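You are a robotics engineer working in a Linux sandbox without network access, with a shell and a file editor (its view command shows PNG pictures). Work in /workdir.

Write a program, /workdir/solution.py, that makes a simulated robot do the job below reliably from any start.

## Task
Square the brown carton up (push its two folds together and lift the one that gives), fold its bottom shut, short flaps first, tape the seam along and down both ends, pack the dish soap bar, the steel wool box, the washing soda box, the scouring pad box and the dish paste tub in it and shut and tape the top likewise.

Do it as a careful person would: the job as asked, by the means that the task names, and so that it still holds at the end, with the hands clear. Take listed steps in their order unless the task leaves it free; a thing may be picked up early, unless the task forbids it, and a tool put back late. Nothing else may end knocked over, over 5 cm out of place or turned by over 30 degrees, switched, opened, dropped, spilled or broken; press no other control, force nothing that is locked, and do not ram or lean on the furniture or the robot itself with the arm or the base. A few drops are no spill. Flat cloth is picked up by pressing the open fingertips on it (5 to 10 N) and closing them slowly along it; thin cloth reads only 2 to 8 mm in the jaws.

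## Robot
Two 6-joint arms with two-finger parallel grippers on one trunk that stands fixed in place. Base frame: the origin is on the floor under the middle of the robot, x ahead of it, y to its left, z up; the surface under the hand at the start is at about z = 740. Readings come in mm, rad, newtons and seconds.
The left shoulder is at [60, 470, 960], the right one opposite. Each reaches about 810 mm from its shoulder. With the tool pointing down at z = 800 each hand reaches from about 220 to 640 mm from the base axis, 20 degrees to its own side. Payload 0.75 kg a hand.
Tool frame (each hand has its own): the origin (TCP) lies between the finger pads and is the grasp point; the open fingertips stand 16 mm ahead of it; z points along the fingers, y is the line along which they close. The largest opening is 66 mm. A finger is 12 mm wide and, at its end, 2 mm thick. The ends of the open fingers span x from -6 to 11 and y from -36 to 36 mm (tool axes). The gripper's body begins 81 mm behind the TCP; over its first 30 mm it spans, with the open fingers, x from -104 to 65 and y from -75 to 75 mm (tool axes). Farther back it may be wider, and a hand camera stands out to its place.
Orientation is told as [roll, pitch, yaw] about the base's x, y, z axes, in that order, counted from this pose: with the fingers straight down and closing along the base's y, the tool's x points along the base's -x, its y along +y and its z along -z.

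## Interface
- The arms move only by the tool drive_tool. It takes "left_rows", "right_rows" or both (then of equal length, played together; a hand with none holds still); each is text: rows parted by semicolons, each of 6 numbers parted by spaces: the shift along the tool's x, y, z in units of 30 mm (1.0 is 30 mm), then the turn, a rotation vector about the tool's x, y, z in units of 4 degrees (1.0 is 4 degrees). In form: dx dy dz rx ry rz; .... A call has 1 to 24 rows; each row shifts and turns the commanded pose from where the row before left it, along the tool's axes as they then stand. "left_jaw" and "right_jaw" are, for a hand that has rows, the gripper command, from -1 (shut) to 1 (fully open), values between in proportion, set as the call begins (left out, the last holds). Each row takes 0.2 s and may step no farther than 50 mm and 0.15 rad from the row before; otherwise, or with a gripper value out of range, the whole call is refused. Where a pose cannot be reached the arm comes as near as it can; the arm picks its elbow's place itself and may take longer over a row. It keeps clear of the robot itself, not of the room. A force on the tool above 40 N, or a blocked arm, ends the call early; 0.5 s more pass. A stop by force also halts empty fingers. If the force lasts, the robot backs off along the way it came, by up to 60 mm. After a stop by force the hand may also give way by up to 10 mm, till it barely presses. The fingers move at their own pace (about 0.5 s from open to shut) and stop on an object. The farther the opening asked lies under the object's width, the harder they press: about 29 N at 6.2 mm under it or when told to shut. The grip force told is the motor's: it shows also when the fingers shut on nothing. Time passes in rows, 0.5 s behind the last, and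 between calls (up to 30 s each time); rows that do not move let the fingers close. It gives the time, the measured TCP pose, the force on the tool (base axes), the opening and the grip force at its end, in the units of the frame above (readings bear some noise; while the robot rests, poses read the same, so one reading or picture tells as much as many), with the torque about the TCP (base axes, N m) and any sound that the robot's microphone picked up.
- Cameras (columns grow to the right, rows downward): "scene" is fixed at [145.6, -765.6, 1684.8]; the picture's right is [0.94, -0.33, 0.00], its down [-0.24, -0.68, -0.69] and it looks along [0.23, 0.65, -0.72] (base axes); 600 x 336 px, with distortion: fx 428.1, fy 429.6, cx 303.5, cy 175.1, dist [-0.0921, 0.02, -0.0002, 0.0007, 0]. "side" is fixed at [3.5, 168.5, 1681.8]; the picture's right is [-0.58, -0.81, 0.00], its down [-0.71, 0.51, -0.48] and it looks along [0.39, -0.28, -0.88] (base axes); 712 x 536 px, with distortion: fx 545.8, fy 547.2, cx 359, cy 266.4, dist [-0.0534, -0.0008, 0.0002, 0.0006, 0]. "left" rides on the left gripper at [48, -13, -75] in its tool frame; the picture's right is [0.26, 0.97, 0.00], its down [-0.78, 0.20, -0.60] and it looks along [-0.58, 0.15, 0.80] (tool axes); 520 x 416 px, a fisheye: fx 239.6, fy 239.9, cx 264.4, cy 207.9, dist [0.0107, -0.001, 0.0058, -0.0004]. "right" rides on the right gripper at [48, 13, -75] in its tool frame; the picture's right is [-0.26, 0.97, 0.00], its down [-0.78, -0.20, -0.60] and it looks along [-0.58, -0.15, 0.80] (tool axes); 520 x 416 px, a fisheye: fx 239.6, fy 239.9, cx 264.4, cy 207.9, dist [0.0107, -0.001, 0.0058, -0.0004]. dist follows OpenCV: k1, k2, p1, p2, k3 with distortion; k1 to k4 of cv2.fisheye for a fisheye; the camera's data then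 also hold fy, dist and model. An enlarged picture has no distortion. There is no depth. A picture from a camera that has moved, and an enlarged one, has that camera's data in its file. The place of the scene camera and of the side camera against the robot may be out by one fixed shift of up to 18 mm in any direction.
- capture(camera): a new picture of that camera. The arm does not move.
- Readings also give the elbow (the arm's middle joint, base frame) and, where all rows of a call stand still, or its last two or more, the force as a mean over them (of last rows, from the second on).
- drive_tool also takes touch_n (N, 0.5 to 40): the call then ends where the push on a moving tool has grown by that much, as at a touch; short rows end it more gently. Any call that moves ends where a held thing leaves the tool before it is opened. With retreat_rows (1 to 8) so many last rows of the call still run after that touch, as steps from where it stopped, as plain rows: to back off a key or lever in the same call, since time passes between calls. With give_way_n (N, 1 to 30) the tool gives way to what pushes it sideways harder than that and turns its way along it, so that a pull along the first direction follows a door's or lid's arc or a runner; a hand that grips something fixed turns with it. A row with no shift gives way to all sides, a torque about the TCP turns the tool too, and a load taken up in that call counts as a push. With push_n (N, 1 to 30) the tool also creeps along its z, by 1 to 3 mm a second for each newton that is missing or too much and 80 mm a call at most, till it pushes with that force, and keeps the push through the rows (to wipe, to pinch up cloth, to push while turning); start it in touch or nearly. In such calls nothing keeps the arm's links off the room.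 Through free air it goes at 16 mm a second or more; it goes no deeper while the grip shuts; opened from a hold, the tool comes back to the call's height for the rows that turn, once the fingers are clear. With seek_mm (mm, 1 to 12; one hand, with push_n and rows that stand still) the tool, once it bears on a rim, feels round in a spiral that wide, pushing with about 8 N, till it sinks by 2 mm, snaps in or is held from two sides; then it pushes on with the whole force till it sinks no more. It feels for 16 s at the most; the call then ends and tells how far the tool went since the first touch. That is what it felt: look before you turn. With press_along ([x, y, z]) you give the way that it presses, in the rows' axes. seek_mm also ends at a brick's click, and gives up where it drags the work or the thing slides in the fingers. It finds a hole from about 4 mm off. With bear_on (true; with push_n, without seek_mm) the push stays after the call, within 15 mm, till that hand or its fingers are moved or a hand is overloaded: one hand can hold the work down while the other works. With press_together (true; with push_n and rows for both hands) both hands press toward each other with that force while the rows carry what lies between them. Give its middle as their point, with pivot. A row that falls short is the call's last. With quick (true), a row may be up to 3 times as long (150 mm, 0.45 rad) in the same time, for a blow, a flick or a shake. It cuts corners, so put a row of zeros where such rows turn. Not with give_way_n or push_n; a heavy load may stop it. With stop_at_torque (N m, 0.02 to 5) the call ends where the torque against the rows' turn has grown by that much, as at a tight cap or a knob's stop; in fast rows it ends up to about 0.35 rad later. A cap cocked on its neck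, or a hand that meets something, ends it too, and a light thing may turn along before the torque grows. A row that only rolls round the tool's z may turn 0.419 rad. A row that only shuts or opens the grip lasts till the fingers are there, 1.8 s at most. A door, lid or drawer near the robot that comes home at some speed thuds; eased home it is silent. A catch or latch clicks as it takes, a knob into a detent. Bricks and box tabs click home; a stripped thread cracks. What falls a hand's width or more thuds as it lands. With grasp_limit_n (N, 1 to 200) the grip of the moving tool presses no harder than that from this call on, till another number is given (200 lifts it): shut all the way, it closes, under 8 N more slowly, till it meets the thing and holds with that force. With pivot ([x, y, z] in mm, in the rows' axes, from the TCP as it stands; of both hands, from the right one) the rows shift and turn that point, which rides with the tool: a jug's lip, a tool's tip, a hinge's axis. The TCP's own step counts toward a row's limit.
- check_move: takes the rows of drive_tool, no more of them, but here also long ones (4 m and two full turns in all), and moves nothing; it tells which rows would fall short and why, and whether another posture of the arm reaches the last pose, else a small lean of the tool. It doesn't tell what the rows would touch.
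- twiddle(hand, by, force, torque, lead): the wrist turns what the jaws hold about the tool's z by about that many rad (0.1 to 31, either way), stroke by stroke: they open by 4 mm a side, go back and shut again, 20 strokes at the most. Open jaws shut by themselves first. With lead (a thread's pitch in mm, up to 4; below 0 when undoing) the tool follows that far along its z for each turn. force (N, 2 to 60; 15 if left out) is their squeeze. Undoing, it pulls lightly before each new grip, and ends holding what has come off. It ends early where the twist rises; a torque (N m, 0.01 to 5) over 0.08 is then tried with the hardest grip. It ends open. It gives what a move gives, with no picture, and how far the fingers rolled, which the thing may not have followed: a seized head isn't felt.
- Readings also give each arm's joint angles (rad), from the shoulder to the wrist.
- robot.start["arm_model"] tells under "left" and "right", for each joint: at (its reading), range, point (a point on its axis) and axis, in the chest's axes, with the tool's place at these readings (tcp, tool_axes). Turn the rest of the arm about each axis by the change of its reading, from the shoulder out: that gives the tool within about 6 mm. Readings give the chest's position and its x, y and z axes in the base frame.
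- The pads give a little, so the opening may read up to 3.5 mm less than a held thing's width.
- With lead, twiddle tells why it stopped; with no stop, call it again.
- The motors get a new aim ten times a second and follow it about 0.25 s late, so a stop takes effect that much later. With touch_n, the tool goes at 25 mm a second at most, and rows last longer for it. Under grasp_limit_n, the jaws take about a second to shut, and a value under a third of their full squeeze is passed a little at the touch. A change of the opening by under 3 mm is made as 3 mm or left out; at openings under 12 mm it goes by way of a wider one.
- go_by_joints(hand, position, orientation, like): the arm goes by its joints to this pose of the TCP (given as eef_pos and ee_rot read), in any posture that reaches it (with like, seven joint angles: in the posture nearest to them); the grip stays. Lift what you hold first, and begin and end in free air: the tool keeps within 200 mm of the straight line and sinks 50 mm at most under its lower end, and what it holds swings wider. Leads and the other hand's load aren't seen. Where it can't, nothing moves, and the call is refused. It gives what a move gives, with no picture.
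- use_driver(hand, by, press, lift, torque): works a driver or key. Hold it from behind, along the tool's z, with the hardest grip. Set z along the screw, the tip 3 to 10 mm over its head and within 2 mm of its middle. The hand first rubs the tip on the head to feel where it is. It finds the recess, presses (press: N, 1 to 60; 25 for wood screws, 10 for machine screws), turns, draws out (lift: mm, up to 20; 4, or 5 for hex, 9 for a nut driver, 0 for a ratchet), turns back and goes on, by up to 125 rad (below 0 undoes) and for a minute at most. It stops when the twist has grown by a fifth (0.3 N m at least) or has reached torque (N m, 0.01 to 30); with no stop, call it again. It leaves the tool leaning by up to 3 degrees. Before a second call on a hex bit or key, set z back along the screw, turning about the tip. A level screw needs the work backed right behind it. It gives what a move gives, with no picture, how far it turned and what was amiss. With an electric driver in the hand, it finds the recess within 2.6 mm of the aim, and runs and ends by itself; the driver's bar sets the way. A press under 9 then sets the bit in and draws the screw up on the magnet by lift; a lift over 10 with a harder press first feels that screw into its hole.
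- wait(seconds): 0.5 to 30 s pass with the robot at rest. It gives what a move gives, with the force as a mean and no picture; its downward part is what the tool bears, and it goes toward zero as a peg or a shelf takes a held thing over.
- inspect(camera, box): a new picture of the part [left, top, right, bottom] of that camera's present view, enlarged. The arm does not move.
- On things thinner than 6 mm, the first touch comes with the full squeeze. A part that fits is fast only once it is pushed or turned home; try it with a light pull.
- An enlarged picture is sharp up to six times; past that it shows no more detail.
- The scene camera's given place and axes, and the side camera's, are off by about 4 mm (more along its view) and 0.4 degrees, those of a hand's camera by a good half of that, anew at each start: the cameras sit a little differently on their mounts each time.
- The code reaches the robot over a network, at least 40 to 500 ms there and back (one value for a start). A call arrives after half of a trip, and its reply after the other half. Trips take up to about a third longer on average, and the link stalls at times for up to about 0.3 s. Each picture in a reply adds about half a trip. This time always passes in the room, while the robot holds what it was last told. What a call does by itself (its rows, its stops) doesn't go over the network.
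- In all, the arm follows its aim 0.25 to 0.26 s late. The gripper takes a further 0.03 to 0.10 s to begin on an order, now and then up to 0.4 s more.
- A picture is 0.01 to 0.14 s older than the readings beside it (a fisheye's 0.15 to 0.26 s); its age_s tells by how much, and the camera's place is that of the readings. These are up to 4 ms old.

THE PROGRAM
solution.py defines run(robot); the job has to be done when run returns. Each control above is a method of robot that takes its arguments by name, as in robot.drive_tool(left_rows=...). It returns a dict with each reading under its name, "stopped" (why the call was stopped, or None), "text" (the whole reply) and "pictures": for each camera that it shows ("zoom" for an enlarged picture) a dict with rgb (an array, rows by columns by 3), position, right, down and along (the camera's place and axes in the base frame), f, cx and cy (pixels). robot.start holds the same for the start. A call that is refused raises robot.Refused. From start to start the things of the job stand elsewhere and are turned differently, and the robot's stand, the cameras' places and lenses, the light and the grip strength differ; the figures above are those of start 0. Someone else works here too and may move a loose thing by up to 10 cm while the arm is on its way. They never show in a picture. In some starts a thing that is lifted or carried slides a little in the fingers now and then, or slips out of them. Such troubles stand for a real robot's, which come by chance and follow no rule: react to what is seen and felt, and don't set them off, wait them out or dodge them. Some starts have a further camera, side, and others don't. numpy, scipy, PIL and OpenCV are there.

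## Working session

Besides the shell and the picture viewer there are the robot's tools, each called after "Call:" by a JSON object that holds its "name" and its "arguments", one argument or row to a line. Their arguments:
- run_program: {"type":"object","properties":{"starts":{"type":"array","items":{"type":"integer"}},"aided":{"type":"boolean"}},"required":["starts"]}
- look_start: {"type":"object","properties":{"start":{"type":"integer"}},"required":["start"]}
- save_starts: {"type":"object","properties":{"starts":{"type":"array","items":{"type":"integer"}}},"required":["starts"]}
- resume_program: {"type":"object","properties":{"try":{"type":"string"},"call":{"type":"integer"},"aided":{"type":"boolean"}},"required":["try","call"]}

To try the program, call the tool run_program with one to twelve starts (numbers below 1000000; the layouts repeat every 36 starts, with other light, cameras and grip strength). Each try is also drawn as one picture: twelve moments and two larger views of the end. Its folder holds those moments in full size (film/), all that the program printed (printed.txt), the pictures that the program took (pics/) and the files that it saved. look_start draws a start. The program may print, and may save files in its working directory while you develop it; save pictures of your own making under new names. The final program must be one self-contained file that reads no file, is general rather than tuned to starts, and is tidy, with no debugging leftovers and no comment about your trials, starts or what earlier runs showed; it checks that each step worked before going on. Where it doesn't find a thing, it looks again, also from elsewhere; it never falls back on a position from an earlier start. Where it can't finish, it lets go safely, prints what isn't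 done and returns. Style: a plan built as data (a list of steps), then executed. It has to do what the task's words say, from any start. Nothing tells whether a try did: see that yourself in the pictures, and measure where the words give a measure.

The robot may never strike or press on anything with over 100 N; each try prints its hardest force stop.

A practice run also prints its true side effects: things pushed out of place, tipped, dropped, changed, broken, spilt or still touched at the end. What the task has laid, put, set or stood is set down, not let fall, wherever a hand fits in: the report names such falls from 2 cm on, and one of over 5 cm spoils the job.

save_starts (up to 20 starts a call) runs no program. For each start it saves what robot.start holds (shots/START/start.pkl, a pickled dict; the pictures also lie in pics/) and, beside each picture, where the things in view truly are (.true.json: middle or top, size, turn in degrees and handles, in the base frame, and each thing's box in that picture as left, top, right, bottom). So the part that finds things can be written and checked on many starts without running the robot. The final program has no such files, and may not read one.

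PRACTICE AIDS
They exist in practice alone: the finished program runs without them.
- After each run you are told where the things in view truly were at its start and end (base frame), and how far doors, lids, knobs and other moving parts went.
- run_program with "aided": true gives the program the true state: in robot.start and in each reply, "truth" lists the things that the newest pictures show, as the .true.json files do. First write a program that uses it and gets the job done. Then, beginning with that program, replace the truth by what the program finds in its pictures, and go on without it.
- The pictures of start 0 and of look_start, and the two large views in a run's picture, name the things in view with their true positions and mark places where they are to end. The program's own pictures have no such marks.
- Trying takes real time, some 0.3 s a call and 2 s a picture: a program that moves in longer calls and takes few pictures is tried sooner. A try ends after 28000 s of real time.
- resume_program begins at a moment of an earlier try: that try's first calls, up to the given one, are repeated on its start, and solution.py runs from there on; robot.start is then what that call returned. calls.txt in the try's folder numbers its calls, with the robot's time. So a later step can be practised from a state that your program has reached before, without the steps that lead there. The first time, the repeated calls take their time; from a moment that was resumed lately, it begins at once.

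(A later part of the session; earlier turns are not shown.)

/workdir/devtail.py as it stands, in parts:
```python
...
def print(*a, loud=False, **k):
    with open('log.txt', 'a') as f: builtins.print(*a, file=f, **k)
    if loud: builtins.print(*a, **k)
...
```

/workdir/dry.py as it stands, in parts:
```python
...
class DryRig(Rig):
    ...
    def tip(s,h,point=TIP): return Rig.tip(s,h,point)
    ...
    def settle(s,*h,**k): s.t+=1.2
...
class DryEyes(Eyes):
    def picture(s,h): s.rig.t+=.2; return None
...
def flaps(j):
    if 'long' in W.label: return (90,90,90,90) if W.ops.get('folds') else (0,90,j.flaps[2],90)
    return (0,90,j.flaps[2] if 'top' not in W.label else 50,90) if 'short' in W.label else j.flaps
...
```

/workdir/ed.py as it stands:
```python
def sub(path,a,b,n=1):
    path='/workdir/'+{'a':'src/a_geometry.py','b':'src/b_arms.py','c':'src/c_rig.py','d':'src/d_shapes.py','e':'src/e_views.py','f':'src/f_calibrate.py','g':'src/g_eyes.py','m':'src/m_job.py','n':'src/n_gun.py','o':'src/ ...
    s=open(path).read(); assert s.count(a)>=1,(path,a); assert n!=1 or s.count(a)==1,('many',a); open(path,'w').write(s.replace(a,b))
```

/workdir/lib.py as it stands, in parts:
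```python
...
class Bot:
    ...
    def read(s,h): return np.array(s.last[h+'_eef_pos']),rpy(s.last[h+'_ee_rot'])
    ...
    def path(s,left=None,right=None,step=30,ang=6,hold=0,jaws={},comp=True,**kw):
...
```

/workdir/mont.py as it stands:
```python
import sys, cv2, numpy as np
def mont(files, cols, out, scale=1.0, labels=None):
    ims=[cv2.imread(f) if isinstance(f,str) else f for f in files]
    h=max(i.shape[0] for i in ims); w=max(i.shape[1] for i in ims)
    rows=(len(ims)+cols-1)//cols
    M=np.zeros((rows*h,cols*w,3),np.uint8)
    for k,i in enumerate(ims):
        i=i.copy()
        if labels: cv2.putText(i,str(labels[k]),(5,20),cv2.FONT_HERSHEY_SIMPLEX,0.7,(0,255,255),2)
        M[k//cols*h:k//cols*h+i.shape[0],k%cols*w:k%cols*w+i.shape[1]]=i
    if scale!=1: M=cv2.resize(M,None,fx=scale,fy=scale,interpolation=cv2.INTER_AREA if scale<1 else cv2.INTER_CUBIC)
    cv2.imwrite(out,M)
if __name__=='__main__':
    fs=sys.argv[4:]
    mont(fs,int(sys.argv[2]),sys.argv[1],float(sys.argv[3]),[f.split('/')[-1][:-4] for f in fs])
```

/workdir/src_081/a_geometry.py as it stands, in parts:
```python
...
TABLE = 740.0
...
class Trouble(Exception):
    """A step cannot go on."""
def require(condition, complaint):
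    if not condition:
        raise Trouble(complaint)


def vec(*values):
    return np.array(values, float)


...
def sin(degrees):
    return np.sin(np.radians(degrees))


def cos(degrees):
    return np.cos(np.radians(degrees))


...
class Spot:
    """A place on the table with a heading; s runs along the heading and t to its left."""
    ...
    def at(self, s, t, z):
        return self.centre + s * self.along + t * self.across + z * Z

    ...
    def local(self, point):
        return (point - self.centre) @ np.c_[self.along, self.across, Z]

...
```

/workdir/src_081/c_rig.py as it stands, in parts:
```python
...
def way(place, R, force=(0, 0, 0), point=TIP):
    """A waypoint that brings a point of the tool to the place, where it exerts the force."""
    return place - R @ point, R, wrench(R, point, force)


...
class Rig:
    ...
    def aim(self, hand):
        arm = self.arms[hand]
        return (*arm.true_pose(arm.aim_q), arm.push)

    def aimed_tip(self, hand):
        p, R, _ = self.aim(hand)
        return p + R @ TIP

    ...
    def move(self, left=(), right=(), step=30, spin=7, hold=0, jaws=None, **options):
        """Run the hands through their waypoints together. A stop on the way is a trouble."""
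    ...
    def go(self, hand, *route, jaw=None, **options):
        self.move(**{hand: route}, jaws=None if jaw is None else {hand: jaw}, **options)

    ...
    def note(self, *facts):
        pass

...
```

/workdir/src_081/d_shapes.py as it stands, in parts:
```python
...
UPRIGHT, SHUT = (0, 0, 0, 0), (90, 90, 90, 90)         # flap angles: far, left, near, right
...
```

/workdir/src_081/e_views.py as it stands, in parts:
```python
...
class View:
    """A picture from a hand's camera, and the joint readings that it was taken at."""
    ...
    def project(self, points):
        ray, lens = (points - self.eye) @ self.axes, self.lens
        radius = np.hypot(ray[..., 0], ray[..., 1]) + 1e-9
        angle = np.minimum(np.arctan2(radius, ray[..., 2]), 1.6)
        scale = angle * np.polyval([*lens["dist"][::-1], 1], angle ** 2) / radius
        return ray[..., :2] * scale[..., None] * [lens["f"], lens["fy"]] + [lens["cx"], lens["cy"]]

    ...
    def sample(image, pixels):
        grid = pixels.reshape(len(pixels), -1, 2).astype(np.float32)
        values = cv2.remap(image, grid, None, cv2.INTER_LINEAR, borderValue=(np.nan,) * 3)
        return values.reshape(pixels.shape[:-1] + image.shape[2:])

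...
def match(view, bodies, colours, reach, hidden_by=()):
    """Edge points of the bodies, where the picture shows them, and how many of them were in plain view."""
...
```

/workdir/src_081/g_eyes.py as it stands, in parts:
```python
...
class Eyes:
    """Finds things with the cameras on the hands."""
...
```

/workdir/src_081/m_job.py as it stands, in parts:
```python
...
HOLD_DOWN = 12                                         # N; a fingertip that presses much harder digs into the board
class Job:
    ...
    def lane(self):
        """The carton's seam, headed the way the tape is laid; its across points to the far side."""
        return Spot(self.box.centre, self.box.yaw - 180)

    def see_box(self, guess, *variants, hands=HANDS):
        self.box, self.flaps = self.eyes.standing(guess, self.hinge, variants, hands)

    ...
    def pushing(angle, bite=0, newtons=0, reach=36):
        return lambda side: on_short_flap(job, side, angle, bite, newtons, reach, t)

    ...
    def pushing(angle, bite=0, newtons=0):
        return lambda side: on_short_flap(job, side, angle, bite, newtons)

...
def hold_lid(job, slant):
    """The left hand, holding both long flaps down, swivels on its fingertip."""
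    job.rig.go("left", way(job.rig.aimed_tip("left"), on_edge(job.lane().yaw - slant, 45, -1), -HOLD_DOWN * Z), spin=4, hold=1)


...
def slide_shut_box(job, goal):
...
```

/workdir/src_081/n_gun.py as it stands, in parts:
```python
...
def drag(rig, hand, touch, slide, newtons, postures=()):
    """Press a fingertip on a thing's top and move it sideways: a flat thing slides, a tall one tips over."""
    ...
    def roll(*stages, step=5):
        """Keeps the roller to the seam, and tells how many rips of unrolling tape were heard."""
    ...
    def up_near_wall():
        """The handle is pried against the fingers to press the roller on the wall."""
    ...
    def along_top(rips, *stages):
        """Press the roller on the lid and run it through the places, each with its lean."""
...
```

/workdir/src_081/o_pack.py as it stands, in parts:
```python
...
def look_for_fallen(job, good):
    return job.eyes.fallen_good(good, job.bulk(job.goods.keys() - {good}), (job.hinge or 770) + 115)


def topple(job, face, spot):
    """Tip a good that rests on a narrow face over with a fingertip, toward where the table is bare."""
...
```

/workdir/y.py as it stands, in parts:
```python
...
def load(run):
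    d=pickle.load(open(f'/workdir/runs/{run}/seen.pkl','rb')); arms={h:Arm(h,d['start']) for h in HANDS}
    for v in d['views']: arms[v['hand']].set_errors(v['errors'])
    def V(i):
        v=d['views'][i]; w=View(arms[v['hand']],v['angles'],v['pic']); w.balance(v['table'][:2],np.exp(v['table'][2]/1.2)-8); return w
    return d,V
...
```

View /workdir/v/a.png

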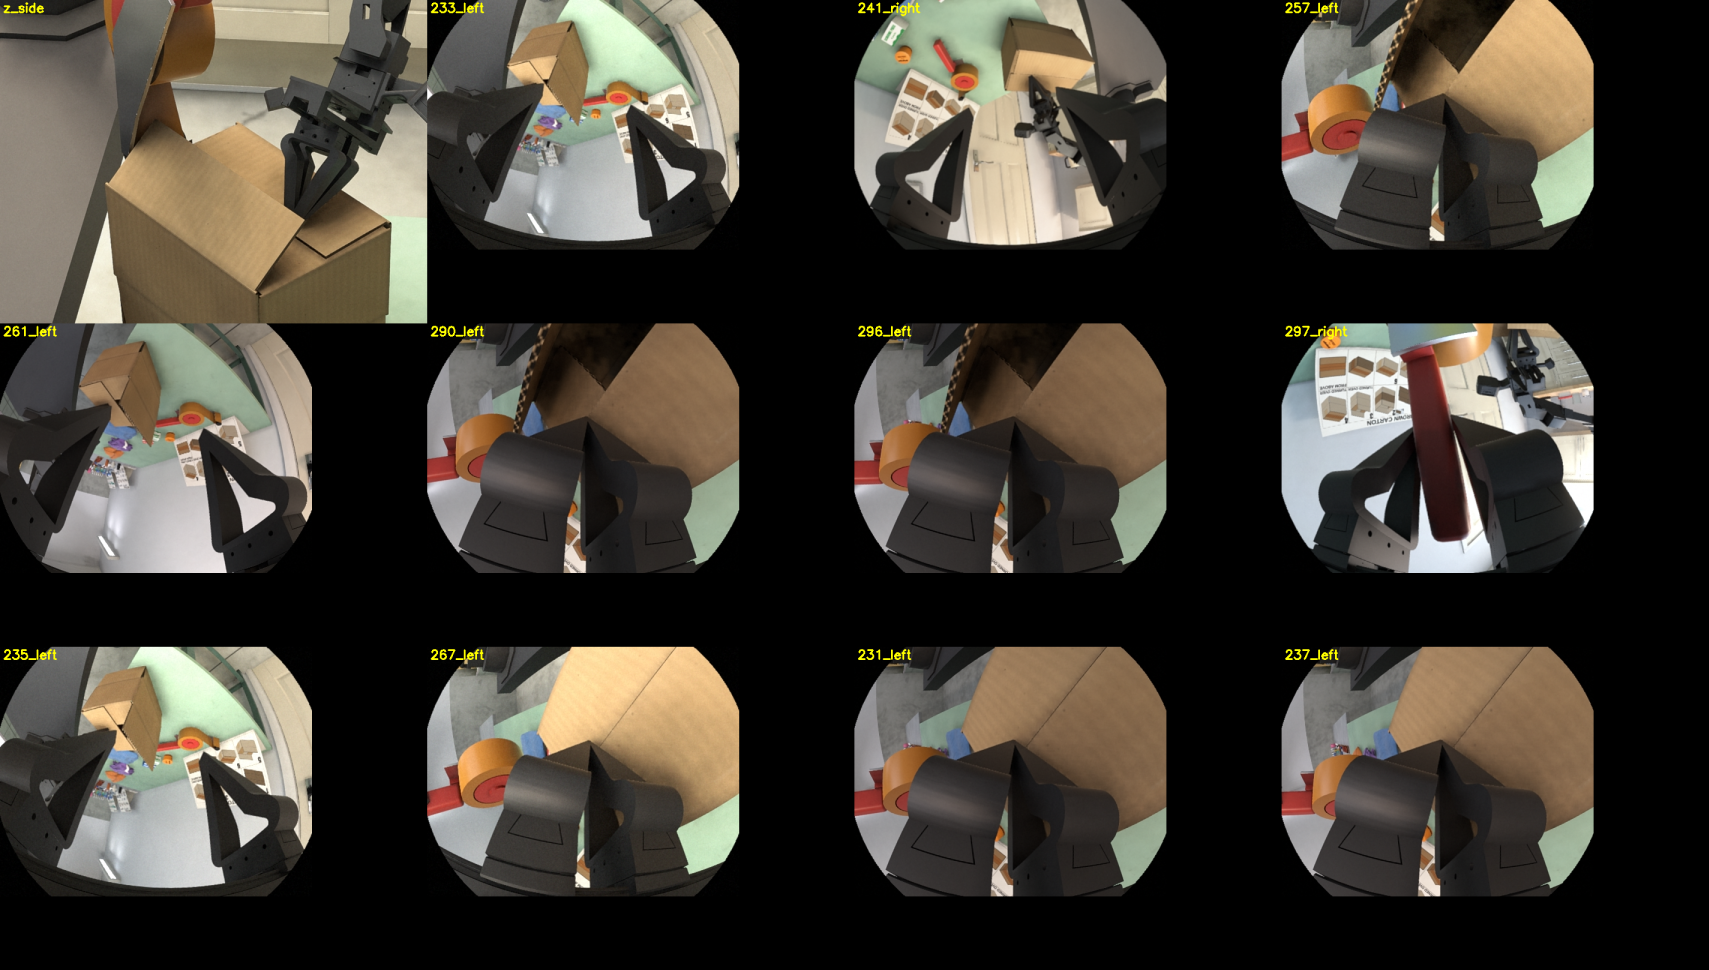

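```bash
cd /workdir; grep -n -A28 'def see_box' src/m_job.py | head -70; grep -n -A32 'def held_gun' src/g_eyes.py; grep -h -E '#[0-9]+ (held|left folded|right folded|plumb|gripped)' runs/07[5-9]*/log.txt | grep -E ' l\[' | awk '{print}' | grep -E 'held|plumb' | sed -E 's/ r\[.*w[0-9]+//' | cut -c1-150 | awk 'NR%3==0' | head -40
```

```text
41:    def see_box(self, guess, *variants, hands=HANDS):
42-        self.box, self.flaps = self.eyes.standing(guess, self.hinge, variants, hands)
43-
44:    def see_box_again(self):
45-        """Find the carton in whatever state a step that failed has left it."""
46-        if self.hinge:
47-            self.see_box(self.box, self.flaps, UPRIGHT, (0, 89, 0, 89), (0, 89, 50, 89), (50, 89, 50, 89), SHUT)
48-        elif self.box:
49-            self.box, self.fold = self.eyes.tube(self.box, (2, 20, 40, 65, 90))
50-
51-    def bulk(self, goods):
52-        """The room taken by the carton, the gun and those goods on the table."""
53-        tall = (self.hinge or TABLE) + FLAP - TABLE
54-        box = [block((TABLE + tall / 2) * Z, vec(2 * HALF_LENGTH, 2 * HALF_WIDTH, tall))] if self.hinge else lying_carton(2)
55-        return (solids(box, self.box) + solids(gun_bulk(), self.gun)
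56-                + [solid for good in goods for solid in solids(good.shape(), self.goods[good])])
57-
58-    def note(self, tag, **where):
59-        pass
60-
61-
62-def survey(job):
63-    job.box, job.gun = job.eyes.survey()
64-    job.gun_home = job.gun
65-
66-
67-def slide_box(job, goal, top, newtons):
68-    """Slide the carton to the goal under a fingertip of each hand."""
69-    rig, start = job.rig, job.box
70-
71-    def press(share, lift, force=0):
72-        def stage(side):
143:    def held_gun(self, origin, axes):
144-        """How the gun sits in the right hand, from a guess: a point of the gun is at origin + axes @ point."""
145-        views = [self.picture(hand) for hand in HANDS]
146-        p, R = self.rig.pose("right")
147-
148-        def seated(values):
149-            spin = rot_exp(values[:3])
150-            return TIP + spin @ (origin - TIP) + values[3:], spin @ axes
151-
152-        def model(values):
153-            at, turned = seated(values)
154-            return [p + (at + prism @ turned.T) @ R.T for prism in lying_gun()]
155-
156-        fits = [refine(views, model, "red", vec(0, swing, 0, 0, 0, 0), vec(0.03, 0.15, 0.03, 8, 2, 8))
157-                for swing in (0, -0.08, 0.08, -0.2, 0.2)]
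158-        values, share, count = max(fits, key=lambda fit: fit[2])
159-        self.note("held gun", views, values, share, count, p + R @ (seated(values)[0] + seated(values)[1] @ ROLLER))
160-        require(share > 0.3 and count > 30, "the tape gun is not seen hanging in the hand")
161-        return seated(values)
162-
163-    def over_goods(self, stances, above):
164-        views = sum((self.look("right", GOODS_AREA + x * X, stances, above) for x in (-130, 120)), [])
165-        self.bare = bare_table(views)
166-        return views
167-
168-    def goods(self, wanted, others, above):
169-        """Where the wanted goods lie, among the other solids."""
170-        found = {}
171-        for stances in OVERVIEWS:
172-            views = self.over_goods(stances, above)
173-            for good in wanted:
174-                if good not in found:
175-                    known = [solid for other, pose in found.items() for solid in placed(other.shape(), pose)]
#181 held: l[384.3 -22.2 911.6] d[ 4.3  3.1 -2.3] F[10. -6. 10.] w0 Kb=90 Fb=90 Lb=90 Rb=90 Kt=3 box[346.   18.5 861. ] 137
#526 plumb 44: l[379.4 -34.8 841.8] d[ 0.1  0.  -2.9] F[-10.  10.  16.] w0 Kb=90 Rb=90 Kt=90 Ft=88 Lt=90 Rt=90 box[346.5  12.5 792. ] 137
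#576 held: l[380.5 -31.9 843.4] d[ 0.2  1.2 -1.2] F[ 7. -7.  8.] w0 Kb=90 Fb=90 Rb=90 Kt=90 Ft=88 Lt=90 Rt=90 box[343.    8.5 792. ] 138 soda[ -3 -26 
#687 plumb 47: l[386.1 -28.  842.9] d[ 1.  -0.2 -1.8] F[-6.  5. 15.] w0 Fb=90 Rb=90 Kt=90 Ft=88 Lt=90 Rt=90 box[346.5  11.  792. ] 140
#466 held: l[380.9 -33.9 843.5] d[ 0.7 -0.4 -1.2] F[ 8. -7.  8.] w0 Kb=90 Fb=90 Rb=90 Kt=90 Ft=87 Lt=90 Rt=90 box[344.5  12.  792. ] 136 soda[ -2 -28 
#237 plumb 38: l[384.  -24.3 912.3] d[-2.7 -1.2 -1.6] F[-8.  7. 13.] w0 Kb=88 Fb=90 Lb=91 Rb=90 box[348.5  21.5 861.5] 137
#248 plumb 37: l[383.7 -26.8 912.4] d[-4.  -1.1 -1.7] F[-7.  7. 14.] w0 Kb=88 Fb=90 Lb=91 Rb=90 box[349.   17.5 862.5] 137
#272 held: l[384.6 -20.2 910.9] d[-2.6  2.8 -3. ] F[ 6. -6.  7.] w0 Kb=88 Fb=90 Lb=90 Rb=90 Kt=6 box[347.   21.5 861. ] 138
#614 plumb 48: l[382.6 -28.4 841.8] d[ 1.2  0.9 -2.9] F[-5.  3. 15.] w0 Kb=90 Fb=90 Kt=90 Ft=88 Lt=90 Rt=90 box[344.5  17.  792. ] 136
#169 plumb 38: l[383.1 -27.6 912. ] d[-1.3  0.6 -1.9] F[-10.   8.  16.] w0 Kb=88 Fb=90 Lb=91 Rb=90 Ft=5 box[350.  16. 862.] 136
#239 held: l[383.4 -26.7 912.2] d[ 4.1  7.3 -1.7] F[10. -7.  8.] w0 Kb=90 Fb=90 Lb=91 Rb=90 box[365.  -7. 861.] 137
#598 plumb 43: l[380.3 -33.3 842.6] d[-0.2  1.2 -2.1] F[-7.  5. 14.] w0 Kb=90 Fb=90 Kt=90 Ft=88 Lt=90 Rt=90 box[347.5  10.5 792. ] 136
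#504 held: l[381.4 -30.8 843.8] d[ 0.8 -0.6 -0.9] F[ 7. -6.  8.] w0 Kb=90 Fb=90 Rb=90 Kt=90 Ft=88 Lt=90 Rt=90 box[344.   11.5 792. ] 136 soda[  1 -29 
#207 plumb 46: l[379.3 -30.1 911.7] d[-0.4 -0.3 -2.3] F[-5.  5. 15.] w0 Kb=88 Fb=90 Lb=92 Rb=90 box[344.5  15.5 862. ] 136
#180 held: l[382.4 -28.8 911.9] d[ 0.8  0.7 -2. ] F[ 9. -8.  8.] w0 Kb=89 Fb=90 Lb=92 Rb=90 box[348.  10. 861.] 137
#522 plumb 43: l[379.4 -29.6 842.6] d[ 1.8  1.9 -2.1] F[-7.  8. 16.] w0 Kb=90 Fb=90 Kt=90 Ft=90 Lt=90 Rt=90 box[343.5   9.  792. ] 135
```

```bash
cd /workdir; grep -n -A34 '^class View' src/e_views.py; grep -n -A24 'def tape_gaps' src/g_eyes.py; grep -n -A8 'def picture' src/g_eyes.py; grep -n -A6 'def lane' src/m_job.py; python3 - <<'E'
import glob,re,numpy as np,cv2,json
out={'held':[],'plumb':[]}
for f in sorted(glob.glob('runs/07[2-9]*/log.txt')):
    for l in open(f):
        m=re.match(r'#\d+ (held|plumb)[ \d]*: l\[([^\]]*)\].*box\[([^\]]*)\] (\d+)',l)
        if m:
            p=np.array(m[2].split(),float); b=np.array(m[3].split(),float); a=np.radians(float(m[4])-180)
            out[m[1]].append(((p-b)[:2]@[-np.sin(a),np.cos(a)], b[2]>830))
for k,v in out.items():
    for bottom in (True,False): print(k,'bottom' if bottom else 'top',np.sort(np.round([x for x,b in v if b==bottom])).astype(int).tolist())
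r=[]
for d in sorted(glob.glob('runs/08[0-3]*')):
    for f in sorted(glob.glob(d+'/pics/*_left.json')):
        c=json.load(open(f)); p=c['position']
        if 880<p[2]<1030 and 380<p[0]<480 and -20<p[1]<90:
            im=cv2.imread(f[:-4]+'png').astype(float).mean(2)
            r.append((np.median(im[20:80,230:290])/np.median(im[60:140,390:450]),f[5:-5]))
r.sort(); print(len(r)); print([(round(a,2),b) for a,b in r[:8]], [round(a,2) for a,b in r[8::10]], r[-2:])
E
```

```text
24:class View:
25-    """A picture from a hand's camera, and the joint readings that it was taken at."""
26-
27-    def __init__(self, arm, angles, picture):
28-        self.arm, self.angles, self.lens = arm, angles, picture
29-        p, R = arm.forward(angles)
30-        self.seat = R.T @ (picture["position"] - p)
31-        self.facing = R.T @ np.c_[picture["right"], picture["down"], picture["along"]]
32-        self.locate()
33-        self.rgb = cv2.GaussianBlur(picture["rgb"].astype(np.float32), (0, 0), 0.7)
34-        self.shades = shades(self.rgb)
35-
36-    def locate(self):
37-        p, R = self.arm.true_pose(self.angles)
38-        self.eye, self.axes = p + R @ (self.seat + self.arm.seat_shift), R @ self.arm.seat_turn @ self.facing
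39-
40-    def table_colour(self):
41-        """Tint and brightness of the bare table in this picture, if enough of it shows."""
42-        grid = np.stack(np.meshgrid(np.arange(280, 740, 8), np.arange(-400, 240, 8), TABLE), -1).reshape(-1, 3)
43-        pixels = self.project(grid)
44-        tint, rgb = self.sample(self.shades, pixels)[:, :2], self.sample(self.rgb, pixels)
45-        bare = (tint[:, 0] < -0.05) & (tint[:, 0] > -0.4) & (tint[:, 1] < 0) & (tint[:, 1] > -0.35) & (rgb[:, 1] > 55)
46-        unclipped = bare & (rgb[:, 1] < 245)
47-        if bare.sum() > 100:
48-            return np.median(tint[unclipped if unclipped.sum() > 40 else bare], axis=0), np.median(rgb[bare, 1])
49-
50-    def balance(self, table_tint, brightness):
51-        self.table = vec(*table_tint, 1.2 * np.log(brightness + 8))
52-        tint = self.shades[..., :2] - table_tint + TABLE_TINT
53-        self.hue = np.degrees(np.arctan2(tint[..., 1], tint[..., 0])).astype(np.float32)
54-        self.saturation = np.linalg.norm(tint, axis=2).astype(np.float32)
55-        dark = ((self.rgb.max(2) < 0.45 * brightness) & (self.saturation < 0.25)).astype(np.uint8)
56-        robot = cv2.morphologyEx(cv2.morphologyEx(dark, cv2.MORPH_OPEN, np.ones((5, 5))), cv2.MORPH_CLOSE, np.ones((9, 9)))
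57-        self.blocked = cv2.dilate(robot, np.ones((5, 5))) > 0
58-        self.maps = {}
108:    def tape_gaps(self, views, box, hinge):
109-        """How many places on the seam and the ends show no tape, which is more orange or shinier than the card beside it."""
110-        faces = [(side * box.along, [box.at(side * HALF_LENGTH, 0, hinge - down) for down in (10, 29, 48)]) for side in (1, -1)]
111-        faces.append((Z, [box.at(s, 0, hinge + BOARD) for s in range(-90, 91, 20)]))
112-        gaps = 0
113-        for normal, points in faces:
114-            rows = np.array(points)[:, None] + np.outer(np.r_[-9:10:3, -50:-37:4, 38:51:4], box.across)
115-            looks = np.ma.masked_invalid([view.shades_at(rows) @ vec(1, -1, 1) for view in views])
116-            looks[[unit(view.eye - points[1]) @ normal < 0.3 for view in views]] = np.ma.masked
117-            contrast = (looks[..., :7].mean(2) - looks[..., 7:].mean(2)).max(0).filled(0)
118-            gaps += (contrast < 0.1).sum()
119-            self.note("tape", views, contrast)
120-        return gaps
121-
122-    def gun(self, guess, hand, above):
123-        views = self.look(hand, guess.at(-50, 0, 775), ((-10, 55, 300),), above)
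124-        return self.find("tape gun", views, [hand], above, lying_gun, "red", guess)[0]
125-
126-    def fallen_gun(self, above):
127-        """Where the gun has come to rest after a fall, and its height, pitch and roll."""
128-        views = self.from_aside(HANDS)
129-        for target in (FALL_AREA + 30 * Y, FALL_AREA - 200 * Y):
130-            views += self.look("right", target, ((0, 55, 380), (30, 55, 330)), above)
131-            fits = []
132-            for fall in FALLS:
21:    def picture(self, hand):
22-        view = View(self.rig.arms[hand], self.rig.angles(hand), self.rig.call("capture", camera=hand)["pictures"][hand])
23-        tint, brightness = view.table_colour() or (None, 180)
24-        if tint is not None:
25-            self.tints[hand].append(tint)
26-        view.balance(np.median(self.tints[hand] or [TABLE_TINT], axis=0), brightness)
27-        return view
28-
29-    def look(self, hand, target, stances, above=860):
37:    def lane(self):
38-        """The carton's seam, headed the way the tape is laid; its across points to the far side."""
39-        return Spot(self.box.centre, self.box.yaw - 180)
40-
41-    def see_box(self, guess, *variants, hands=HANDS):
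42-        self.box, self.flaps = self.eyes.standing(guess, self.hinge, variants, hands)
43-
held bottom [-21, -18, -17, -16, -16, -15, -13, -11, -9, -9, -9, -9, -8, -8, -8, -8, -7, -7, -7, -7, -6, -6, -6, -6, -6, -5, -5, -4, -4, -4, -4, -3, -2, -2, -1, -1, 0, 1, 1, 5, 23]
held top [-28, -26, -17, -15, -14, -13, -13, -12, -12, -12, -12, -11, -11, -11, -10, -10, -10, -8, -8, -8, -7, -7, -7, -7, -7, -6, -5, -5, -5, -4, -4, -3, -1, -1, 2, 12]
plumb bottom [-21, -18, -17, -16, -16, -15, -14, -12, -12, -10, -9, -9, -9, -9, -9, -8, -8, -8, -8, -7, -7, -7, -7, -7, -7, -6, -6, -6, -6, -5, -5, -3, -3, -2, -2, 0, 1, 3]
plumb top [-15, -14, -14, -13, -13, -13, -13, -12, -12, -12, -11, -11, -11, -9, -9, -9, -9, -9, -8, -8, -8, -8, -7, -7, -7, -6, -6, -6, -6, -4, -3, -2, 1]
42
[(np.float64(0.53), '082_start4034/pics/020_left'), (np.float64(0.54), '080_start2361/pics/020_left'), (np.float64(0.57), '081_start3338/pics/021_left'), (np.float64(0.58), '082_start4383/pics/021_left'), (np.float64(0.59), '082_start4265/pics/021_left'), (np.float64(0.61), '080_start2167/pics/021_left'), (np.float64(0.64), '080_start2010/pics/021_left'), (np.float64(0.65), '081_start3368/pics/021_left')] [np.float64(0.65), np.float64(0.81), np.float64(0.91), np.float64(1.16)] [(np.float64(1.240274599542334), '081_start3209/pics/268_left'), (np.float64(1.2411347517730495), '081_start3209/pics/262_left')]
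```

```bash
cd /workdir; ls runs/082_start4303/pics | grep png | tail -52 | tr '\n' ' '; python3 mont.py v/b.png 5 0.62 $(ls runs/082_start4303/pics/*png | tail -52 | awk 'NR%3==1' | head -14) runs/082_start4303/film/11_*.png
```

```text
409_right.png 412_right.png 414_right.png 416_right.png 418_right.png 420_right.png 422_right.png 424_right.png 431_right.png 433_right.png 435_right.png 437_right.png 439_right.png 441_right.png 443_right.png 451_right.png 453_right.png 455_right.png 457_right.png 459_right.png 461_right.png 463_right.png 475_left.png 476_right.png 478_right.png 480_right.png 482_right.png 484_right.png 486_right.png 488_right.png 490_right.png 497_right.png 499_right.png 501_right.png 503_right.png 505_right.png 507_right.png 509_right.png 518_right.png 520_right.png 523_right.png 525_right.png 527_right.png 529_right.png 531_right.png 539_right.png 541_right.png 543_right.png 545_right.png 548_right.png 550_right.png 552_right.png 
```

View /workdir/v/b.png

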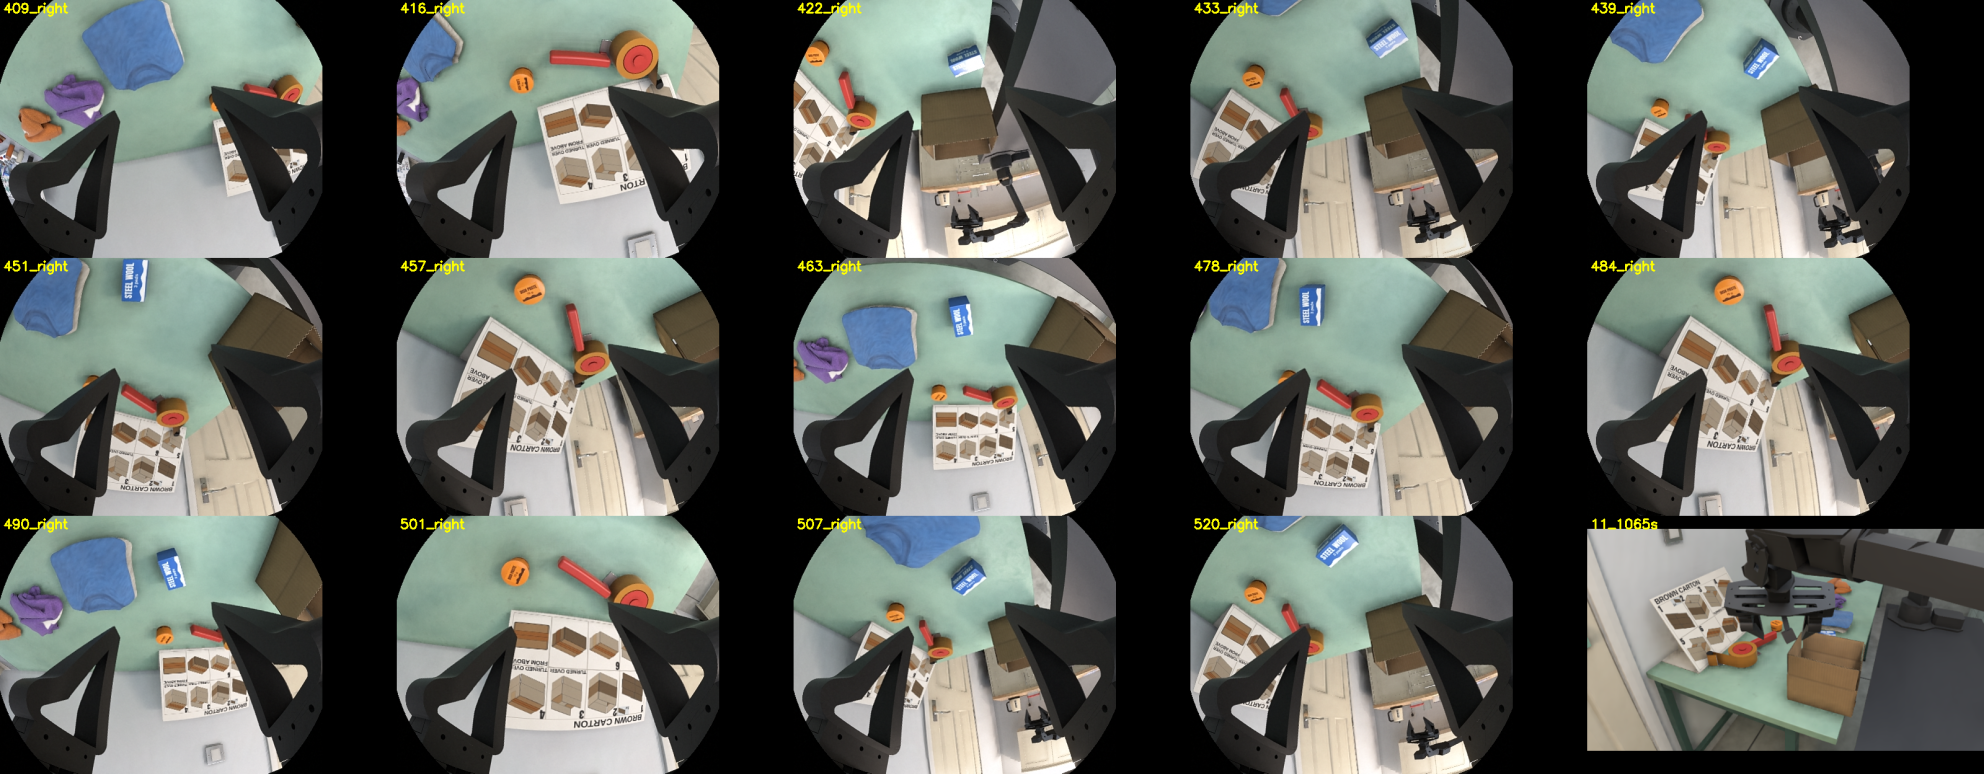

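```bash
cd /workdir; sed -n 58,100p src/e_views.py; grep -n -A30 'def fallen_good' src/g_eyes.py; grep -n -A26 '^class Good' src/d_shapes.py; grep -n -E '^(WOOL|SOAP|SODA|PADS|TUB)' src/*.py; python3 - <<'E'
import glob,numpy as np,cv2,json
r=[]
for d in sorted(glob.glob('/workdir/runs/08[0-3]*')):
    for f in sorted(glob.glob(d+'/pics/*_left.json')):
        c=json.load(open(f)); p=c['position']
        if int(f.split('/')[-1][:3])>150 and 870<p[2]<1040 and 300<p[0]<480 and -40<p[1]<110:
            im=cv2.imread(f[:-4]+'png').astype(float).mean(2)
            r.append((round(float(np.median(im[20:80,230:290])/np.median(im[60:140,390:450])),2),f[14:-5],np.round(p).tolist()))
r.sort(); print(len(r)); print(r[:7], [a for a,b,c in r[7::8]], r[-2:])
E
ls runs/082_start4303/pics/*png | sed 's/.*\///' | awk -F_ '$1>330 && $1<412' | tr '\n' ' '
```

```text
        self.maps = {}

    def coloured(self, colours):
        """How surely each pixel has one of the colours; not a number where the robot is in the way."""
        if colours == "not table":
            return 1 - self.coloured("table")
        if colours not in self.maps:
            names = colours.split()
            shares = [ramp(spread - abs(wrap(self.hue - hue)), 14) * ramp(self.saturation - least, 0.1)
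                      * ramp(most - self.saturation, 0.1) for hue, spread, least, most in map(COLOURS.get, names)]
            self.maps[colours] = np.where(self.blocked, np.nan, np.max(shares, axis=0)).astype(np.float32)
        return self.maps[colours]

    def project(self, points):
        ray, lens = (points - self.eye) @ self.axes, self.lens
        radius = np.hypot(ray[..., 0], ray[..., 1]) + 1e-9
        angle = np.minimum(np.arctan2(radius, ray[..., 2]), 1.6)
        scale = angle * np.polyval([*lens["dist"][::-1], 1], angle ** 2) / radius
        return ray[..., :2] * scale[..., None] * [lens["f"], lens["fy"]] + [lens["cx"], lens["cy"]]

    @staticmethod
    def sample(image, pixels):
        grid = pixels.reshape(len(pixels), -1, 2).astype(np.float32)
        values = cv2.remap(image, grid, None, cv2.INTER_LINEAR, borderValue=(np.nan,) * 3)
        return values.reshape(pixels.shape[:-1] + image.shape[2:])

    def share(self, colours, points):
        return self.sample(self.coloured(colours), self.project(points))

    def shades_at(self, points):
        """How the colours at the points differ from the table's."""
        return self.sample(self.shades, self.project(points)) - self.table + 0 * self.share("table", points)[..., None]

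    def edges(self, colours, points, out, reach):
        """Look along the way out from each point for the place where the colour ends."""
        pixels = self.project(points)
        tangent = self.project(points + np.cross(out, points - self.eye) / 300) - pixels
        normals = tangent[:, ::-1] * [1, -1] / np.linalg.norm(tangent, axis=1)[:, None]
        normals *= np.sign(((self.project(points + out) - pixels) * normals).sum(1))[:, None]
        steps = np.arange(-reach - 4, reach + 5)
        profile = self.sample(self.coloured(colours), pixels[:, None] + steps[:, None] * normals[:, None])
        means = (profile[:, :-2] + profile[:, 1:-1] + profile[:, 2:]) / 3
        drop = means[:, :-4] - means[:, 4:]
195:    def fallen_good(self, good, others, above):
196-        """Which face a good shows that may have fallen, and where it lies; gives nothing if it is not on the table."""
197-        def best(views, middle, span):
198-            fits = [(*spot_good(views, face, middle, span, others), face) for face in good.faces()]
199-            self.note("fallen " + good.name, views, *[np.r_[pose, score] for pose, score, _ in fits])
200-            return max(fits, key=lambda fit: fit[1] - fit[2].likeness / 2)
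201-
202-        for stances in OVERVIEWS:
203-            views = self.over_goods(stances, above)
204-            place = at_height(best(views, GOODS_AREA, 280)[0], 780)
205-            pose, score, face = best(views + self.look("right", place, CLOSE_UP, above), place, 40)
206-            if score > face.likeness:
207-                return face, Spot(pose[:2], pose[2])
208-
209-    def still_shows(self, good, spot):
210-        """Whether the good lies where it was seen, under the right hand."""
211-        views = [self.picture("right")]
212-        pose, score = spot_good(views, good, spot.centre, 12, [])
213-        self.note("last " + good.name, views, pose, score, pose[:2] - spot.centre[:2])
214-        return score > good.likeness - 0.15 and Spot(pose[:2], spot.yaw).near(spot, 7, 1)
215-
216-    def note(self, tag, views, *facts):
217-        pass
74:class Good:
75-    """One of the things to pack: its size, the colours of its label's ground and ink, and how well a picture has to match.
76-
77-    The fingers take it at the dip; what is taken steeper than it is packed touches down with its near end first.
78-    """
79-
80-    def __init__(self, name, size, ground, ink, likeness, is_round=False, dip=58):
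81-        self.name, self.size, self.is_round, self.dip = name, vec(*size), is_round, dip
82-        self.ground, self.ink, self.likeness = vec(*ground), vec(*ink), likeness
83-
84-    def shape(self):
85-        length, width, height = self.size
86-        if not self.is_round:
87-            return [block((TABLE + height / 2) * Z, self.size)]
88-        if width < length:
89-            return [drum(-width / 2 * Z, length / 2, width)[..., [0, 2, 1]] + (TABLE + height / 2) * Z]
90-        return [drum(TABLE * Z, length / 2, height)]
91-
92-    def faces(self):
93-        """How it may look after a fall: as before, bottom up, on a long side, or on an end."""
94-        looks = (((0, 1, 2), False), ((0, 2, 1), not self.is_round), ((1, 2, 0), False))[:3 - self.is_round]
95-        return [self] + [Good(self.name, self.size[list(order)], self.ground, self.ink if printed else self.ground,
96-                              self.likeness if printed else 0.75, self.is_round) for order, printed in looks]
97-
98-    def label(self, s, t):
99-        """How far these points of its top lie outside the rim, and their colour: two lines of text and a band."""
100-        half = self.size / 2
src/d_shapes.py:109:SOAP = Good("dish soap bar", (80, 50, 30), (225, 228, 105), GREEN, 0.5, dip=65)
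src/d_shapes.py:110:WOOL = Good("steel wool box", (75, 50, 40), (90, 140, 215), WHITE, 0.66)
src/d_shapes.py:111:SODA = Good("washing soda box", (70, 45, 36), (205, 85, 75), WHITE, 0.72, dip=66)
src/d_shapes.py:112:PADS = Good("scouring pad box", (80, 50, 38), WHITE, GREEN, 0.55)
src/d_shapes.py:113:TUB = Good("dish paste tub", (57, 57, 38), (235, 165, 80), (125, 80, 60), 0.6, is_round=True, dip=70)
89
[(0.13, '082_start4421/pics/290_left', [366.0, 45.0, 985.0]), (0.13, '082_start4421/pics/296_left', [366.0, 45.0, 985.0]), (0.14, '082_start4342/pics/257_left', [353.0, 38.0, 984.0]), (1.03, '081_start3387/pics/545_left', [369.0, 42.0, 921.0]), (1.04, '082_start4074/pics/610_left', [369.0, 43.0, 923.0]), (1.04, '082_start4074/pics/616_left', [369.0, 43.0, 923.0]), (1.05, '080_start2283/pics/566_left', [370.0, 38.0, 925.0])] [1.05, 1.06, 1.08, 1.1, 1.11, 1.12, 1.14, 1.15, 1.18, 1.2, 1.24] [(1.24, '081_start3209/pics/268_left', [387.0, 38.0, 985.0]), (1.25, '080_start2010/pics/275_left', [368.0, 44.0, 992.0])]
331_left.png 342_right.png 347_right.png 351_left.png 358_right.png 360_right.png 362_right.png 364_right.png 366_right.png 368_right.png 370_right.png 374_left.png 375_right.png 377_right.png 379_right.png 381_right.png 383_right.png 385_right.png 387_right.png 389_right.png 397_right.png 399_right.png 401_right.png 403_right.png 405_right.png 407_right.png 409_right.png 
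```

```bash
cd /workdir; python3 - <<'E'
from ed import sub
sub('m','''def lid_is_held(job):
    return (abs(job.lane().local(job.rig.tip("left")) - vec(55, -9, job.hinge)) < (30, 18, 11)).all()
''','''def off_hold(job):
    """How far the left fingertip stands from its place on the lid, along and across the seam and in height."""
    return job.lane().local(job.rig.tip("left")) - vec(*HOLD_AT, job.hinge)


def lid_is_held(job):
    return (abs(off_hold(job)) < (30, 18, 11)).all()
''')
sub('m','''def on_lid(job, s, t, lift, newtons=0):''','''HOLD_AT = 55, -12                                      # the fingertip lies on the near long flap, the finger over the far one


def on_lid(job, s, t, lift, newtons=0):''')
sub('m','''    if job.taped:
        slide_shut_box(job, goal)
        rig.go("left", on_lid(job, 55, -9, 90), on_lid(job, 55, -9, 20), jaw=0)
        rig.settle("left")
        return rig.go("left", on_lid(job, 55, -9, 2), on_lid(job, 55, -9, 2, HOLD_DOWN), step=8, hold=1)
''','''    def take_hold(*route):
        rig.go("left", *route, on_lid(job, *HOLD_AT, 9), on_lid(job, *HOLD_AT, 2), on_lid(job, *HOLD_AT, 2, HOLD_DOWN), step=8, hold=1)

    def leave_to_left():
        rig.go("right", pushing("right", 90, -14), pushing("right", 60, -90), step=15)
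        hold_lid(job, 45)
        job.note("held")
        job.see_box(job.box, SHUT, (50, 89, 50, 89), hands=["right"])
        job.rig.note("off hold", off_hold(job))
        require(min(job.flaps[::2]) > 72, "the long flaps are not held down")

    if job.taped:
        slide_shut_box(job, goal)
        rig.go("left", on_lid(job, *HOLD_AT, 90), on_lid(job, *HOLD_AT, 20), jaw=0)
        rig.settle("left")
        return take_hold()
''')
sub('m','''    rig.go("left", on_lid(job, 0, 17, 8), on_lid(job, 45, 12, 9), on_lid(job, 55, -9, 9), on_lid(job, 55, -9, 2, HOLD_DOWN), step=8, hold=1)
    if not job.box.near(goal, 28, 7):
        job.box = goal
        rig.move([on_lid(job, 55, -9, 2, HOLD_DOWN)], [pushing("right", 90, 0, HOLD_DOWN)], step=5, spin=2, hold=1)
    rig.go("right", pushing("right", 90, -14), pushing("right", 60, -90), step=15)
    hold_lid(job, 45)
    job.note("held")
    job.see_box(job.box, SHUT, (50, 89, 50, 89), hands=["right"])
    require(min(job.flaps[::2]) > 72 and lid_is_held(job), "the long flaps are not held down")
''','''    take_hold(on_lid(job, 0, 17, 8), on_lid(job, 45, 12, 9))
    if not job.box.near(goal, 28, 7):
        job.box = goal
        rig.move([on_lid(job, *HOLD_AT, 2, HOLD_DOWN)], [pushing("right", 90, 0, HOLD_DOWN)], step=5, spin=2, hold=1)
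    leave_to_left()
    if off_hold(job)[1] > 7:
        rig.go("right", pushing("right", 60, -90), pushing("right", 90, -14), jaw=0, step=20)
        rig.go("right", pushing("right", 90), pushing("right", 90, 0, HOLD_DOWN), step=7, hold=1)
        take_hold(way(rig.aimed_tip("left") + 7 * Z, rig.aim("left")[1]))
        leave_to_left()
    require(lid_is_held(job), "the long flaps are not held down")
''')
sub('m','''        job.rig.note("off hold", off_hold(job))\n''','''        job.note("off hold %d" % off_hold(job)[1])\n''')
sub('m','''on_lid(job, *HOLD_AT, 9), on_lid(job, *HOLD_AT, 2), on_lid(job, *HOLD_AT, 2, HOLD_DOWN), step=8''','''on_lid(job, *HOLD_AT, 9), on_lid(job, *HOLD_AT, 2, HOLD_DOWN), step=8''')
sub('g','''    def tape_gaps(self, views, box, hinge):''','''    def lid_lies_flat(self, lane, hinge):
        """Whether the left hand sees the near long flap about as bright as the far one, and not the shade under it."""
        view = self.picture("left")
        patches = (np.array([[lane.at(s, side * t, hinge) for s in range(-40, 11, 10)] for t in (20, 30, 40)]) for side in (-1, 1))
        near, far = (np.nanmedian(view.sample(view.rgb, view.project(patch))) for patch in patches)
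        self.note("lid", [view], near, far)
        return not near < 0.55 * far

    def tape_gaps(self, views, box, hinge):''')
sub('n','''    require(lid_is_held(job), "the long flaps are not held down")''','''    require(lid_is_held(job) and job.eyes.lid_lies_flat(job.lane(), job.hinge), "the long flaps are not held down")''')
sub('n','''        """The handle is pried against the fingers to press the roller on the wall."""
        rips = 0''','''        """Pry the handle against the fingers to press the roller on the wall. Tells whether tape unrolled up to the edge."""
        rips = 0''')
sub('n','''            rips += roll((-120, -63, 6), *pressed[:2], step=6) + roll(*pressed[2:])
            if rips >= enough:
                return
''','''            low, high = roll((-120, -63, 6), *pressed[:2], step=6), roll(*pressed[2:])
            rips += low + high
            if rips >= enough:
                break
        return high > 0
''')
sub('n','''    def along_top(rips, *stages):''','''    def along_top(rips, *stages, unrolling=False):''')
sub('n','''        raise Trouble("no tape comes off the roll")''','''        require(unrolling, "no tape comes off the roll")''')
sub('n','''    up_near_wall()
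    roll((-123''','''    stuck = up_near_wall()
    roll((-123''')
sub('n','''    along_top(1, (-93, 21), (-45, 11))
    rig.go("left", on_lid(job, 55, -9, 18),''','''    along_top(1, (-93, 21), (-45, 11), unrolling=stuck)
    rig.go("left", on_lid(job, *HOLD_AT, 18),''')
sub('o','''def topple(job, face, spot):
    """Tip a good that rests on a narrow face over with a fingertip, toward where the table is bare."""''','''def topple(job, face, spot, effort):
    """Tip a good off a narrow face with a fingertip, toward bare table. With more effort the finger pulls down nearer the edge."""''')
sub('o','''spot.at(0, 0, TABLE + height + 2) + 5 * toward, 55 * toward, 4)''','''spot.at(0, 0, TABLE + height + 2) + (5 + effort * (width / 2 - 9)) * toward, 55 * toward - 12 * effort * Z, 4)''')
sub('o','''    for _ in range(4):
        seen = look_for_fallen(job, good)''','''    for effort in (0.3, 0.7, 1, 0.5, 0):
        seen = look_for_fallen(job, good)''')
sub('o','''        topple(job, face, spot)''','''        topple(job, face, spot, effort)''')
E
python3 - <<'E'
import re
s=open('/workdir/src/o_pack.py').read()
s=s.replace('''    drag(job.rig, "right", spot.at(0, 0, TABLE + height + 2) + (5 + effort * (width / 2 - 9)) * toward, 55 * toward - 12 * effort * Z, 4)''','''    touch = spot.at(0, 0, TABLE + height + 2) + (5 + effort * (width / 2 - 9)) * toward
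    drag(job.rig, "right", touch, 55 * toward - 12 * effort * Z, 4)''')
open('/workdir/src/o_pack.py','w').write(s)
E
cat > /tmp/lidtest.py <<'E'
import sys,glob,pickle,json,cv2,numpy as np
sys.path.insert(0,'/workdir')
src=''.join(open(f).read() for f in sorted(glob.glob('/workdir/src/*.py')))
import types; m=types.ModuleType('devsol'); sys.modules['devsol']=m; exec(src,m.__dict__)
bad={'4342':'082_start4342/pics/257_left.png','4421':'082_start4421/pics/296_left.png'}
for d in sorted(glob.glob('/workdir/runs/083_*'))+sorted(glob.glob('/workdir/runs/079_*'))[:6]:
    try: S=pickle.load(open(d+'/seen.pkl','rb'))
    except Exception as e: continue
    sts=[pickle.load(open(f,'rb')) for f in glob.glob(d+'/state_*.pkl')]
    for st in sts:
        if st['index'] not in (9,24): continue
        n=st['rig']['n']; f=[x for x in S['finds'] if x[0]=='held gun' and x[1]<=n][-1]; v=S['views'][f[2][0]]
        box=st['job']['box']; lane=m.Spot(box.centre,box.yaw-180); out=[]
        for rgb in [v['pic']['rgb']]+[cv2.imread('/workdir/runs/'+b)[:,:,::-1].copy() for b in bad.values()]:
            view=m.View(st['rig']['arms']['left'],v['angles'],dict(v['pic'],rgb=rgb))
            e=m.Eyes.__new__(m.Eyes); e.picture=lambda h:view; e.note=lambda t,vs,a,b: out.append(round(float(a/b),2))
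            out.append(e.lid_lies_flat(lane,st['job']['hinge']))
        print(d[-13:],st['index'],out)
E
python3 /tmp/lidtest.py; timeout 200 python3 dry.py 3 25 -q 2>&1 | tail -8; grep -h -E '#[0-9]+ held' runs/07[2-9]*/log.txt | grep -o -E 'K[bt]=[0-9]+ F[bt]=[0-9]+' | sort | uniq -c | sort -k2 | head -12
```

```text
083_start4342 9 [1.32, True, 0.16, False, 0.11, False]
083_start4421 9 [1.23, True, 0.13, False, 0.1, False]

Traceback (most recent call last):
  File "/workdir/dry.py", line 108, in <module>
    for l,t,info,w in mp.Pool(2).imap(one,lays) if len(lays)>1 else map(one,lays):
                      ^^^^^^^^^^^^^^^^^^^^^^^^^^^^^^^^^^^^^^^^^^^^^^^^^^^^^^^^^^^
AttributeError: 'NoneType' object has no attribute 'sample'
      2 Kb=87 Fb=90
     17 Kb=88 Fb=90
     11 Kb=89 Fb=90
     47 Kb=90 Fb=90
      2 Kt=28 Ft=90
      1 Kt=30 Ft=90
      1 Kt=53 Ft=81
     10 Kt=90 Ft=87
     15 Kt=90 Ft=88
      4 Kt=90 Ft=89
      3 Kt=90 Ft=90
```

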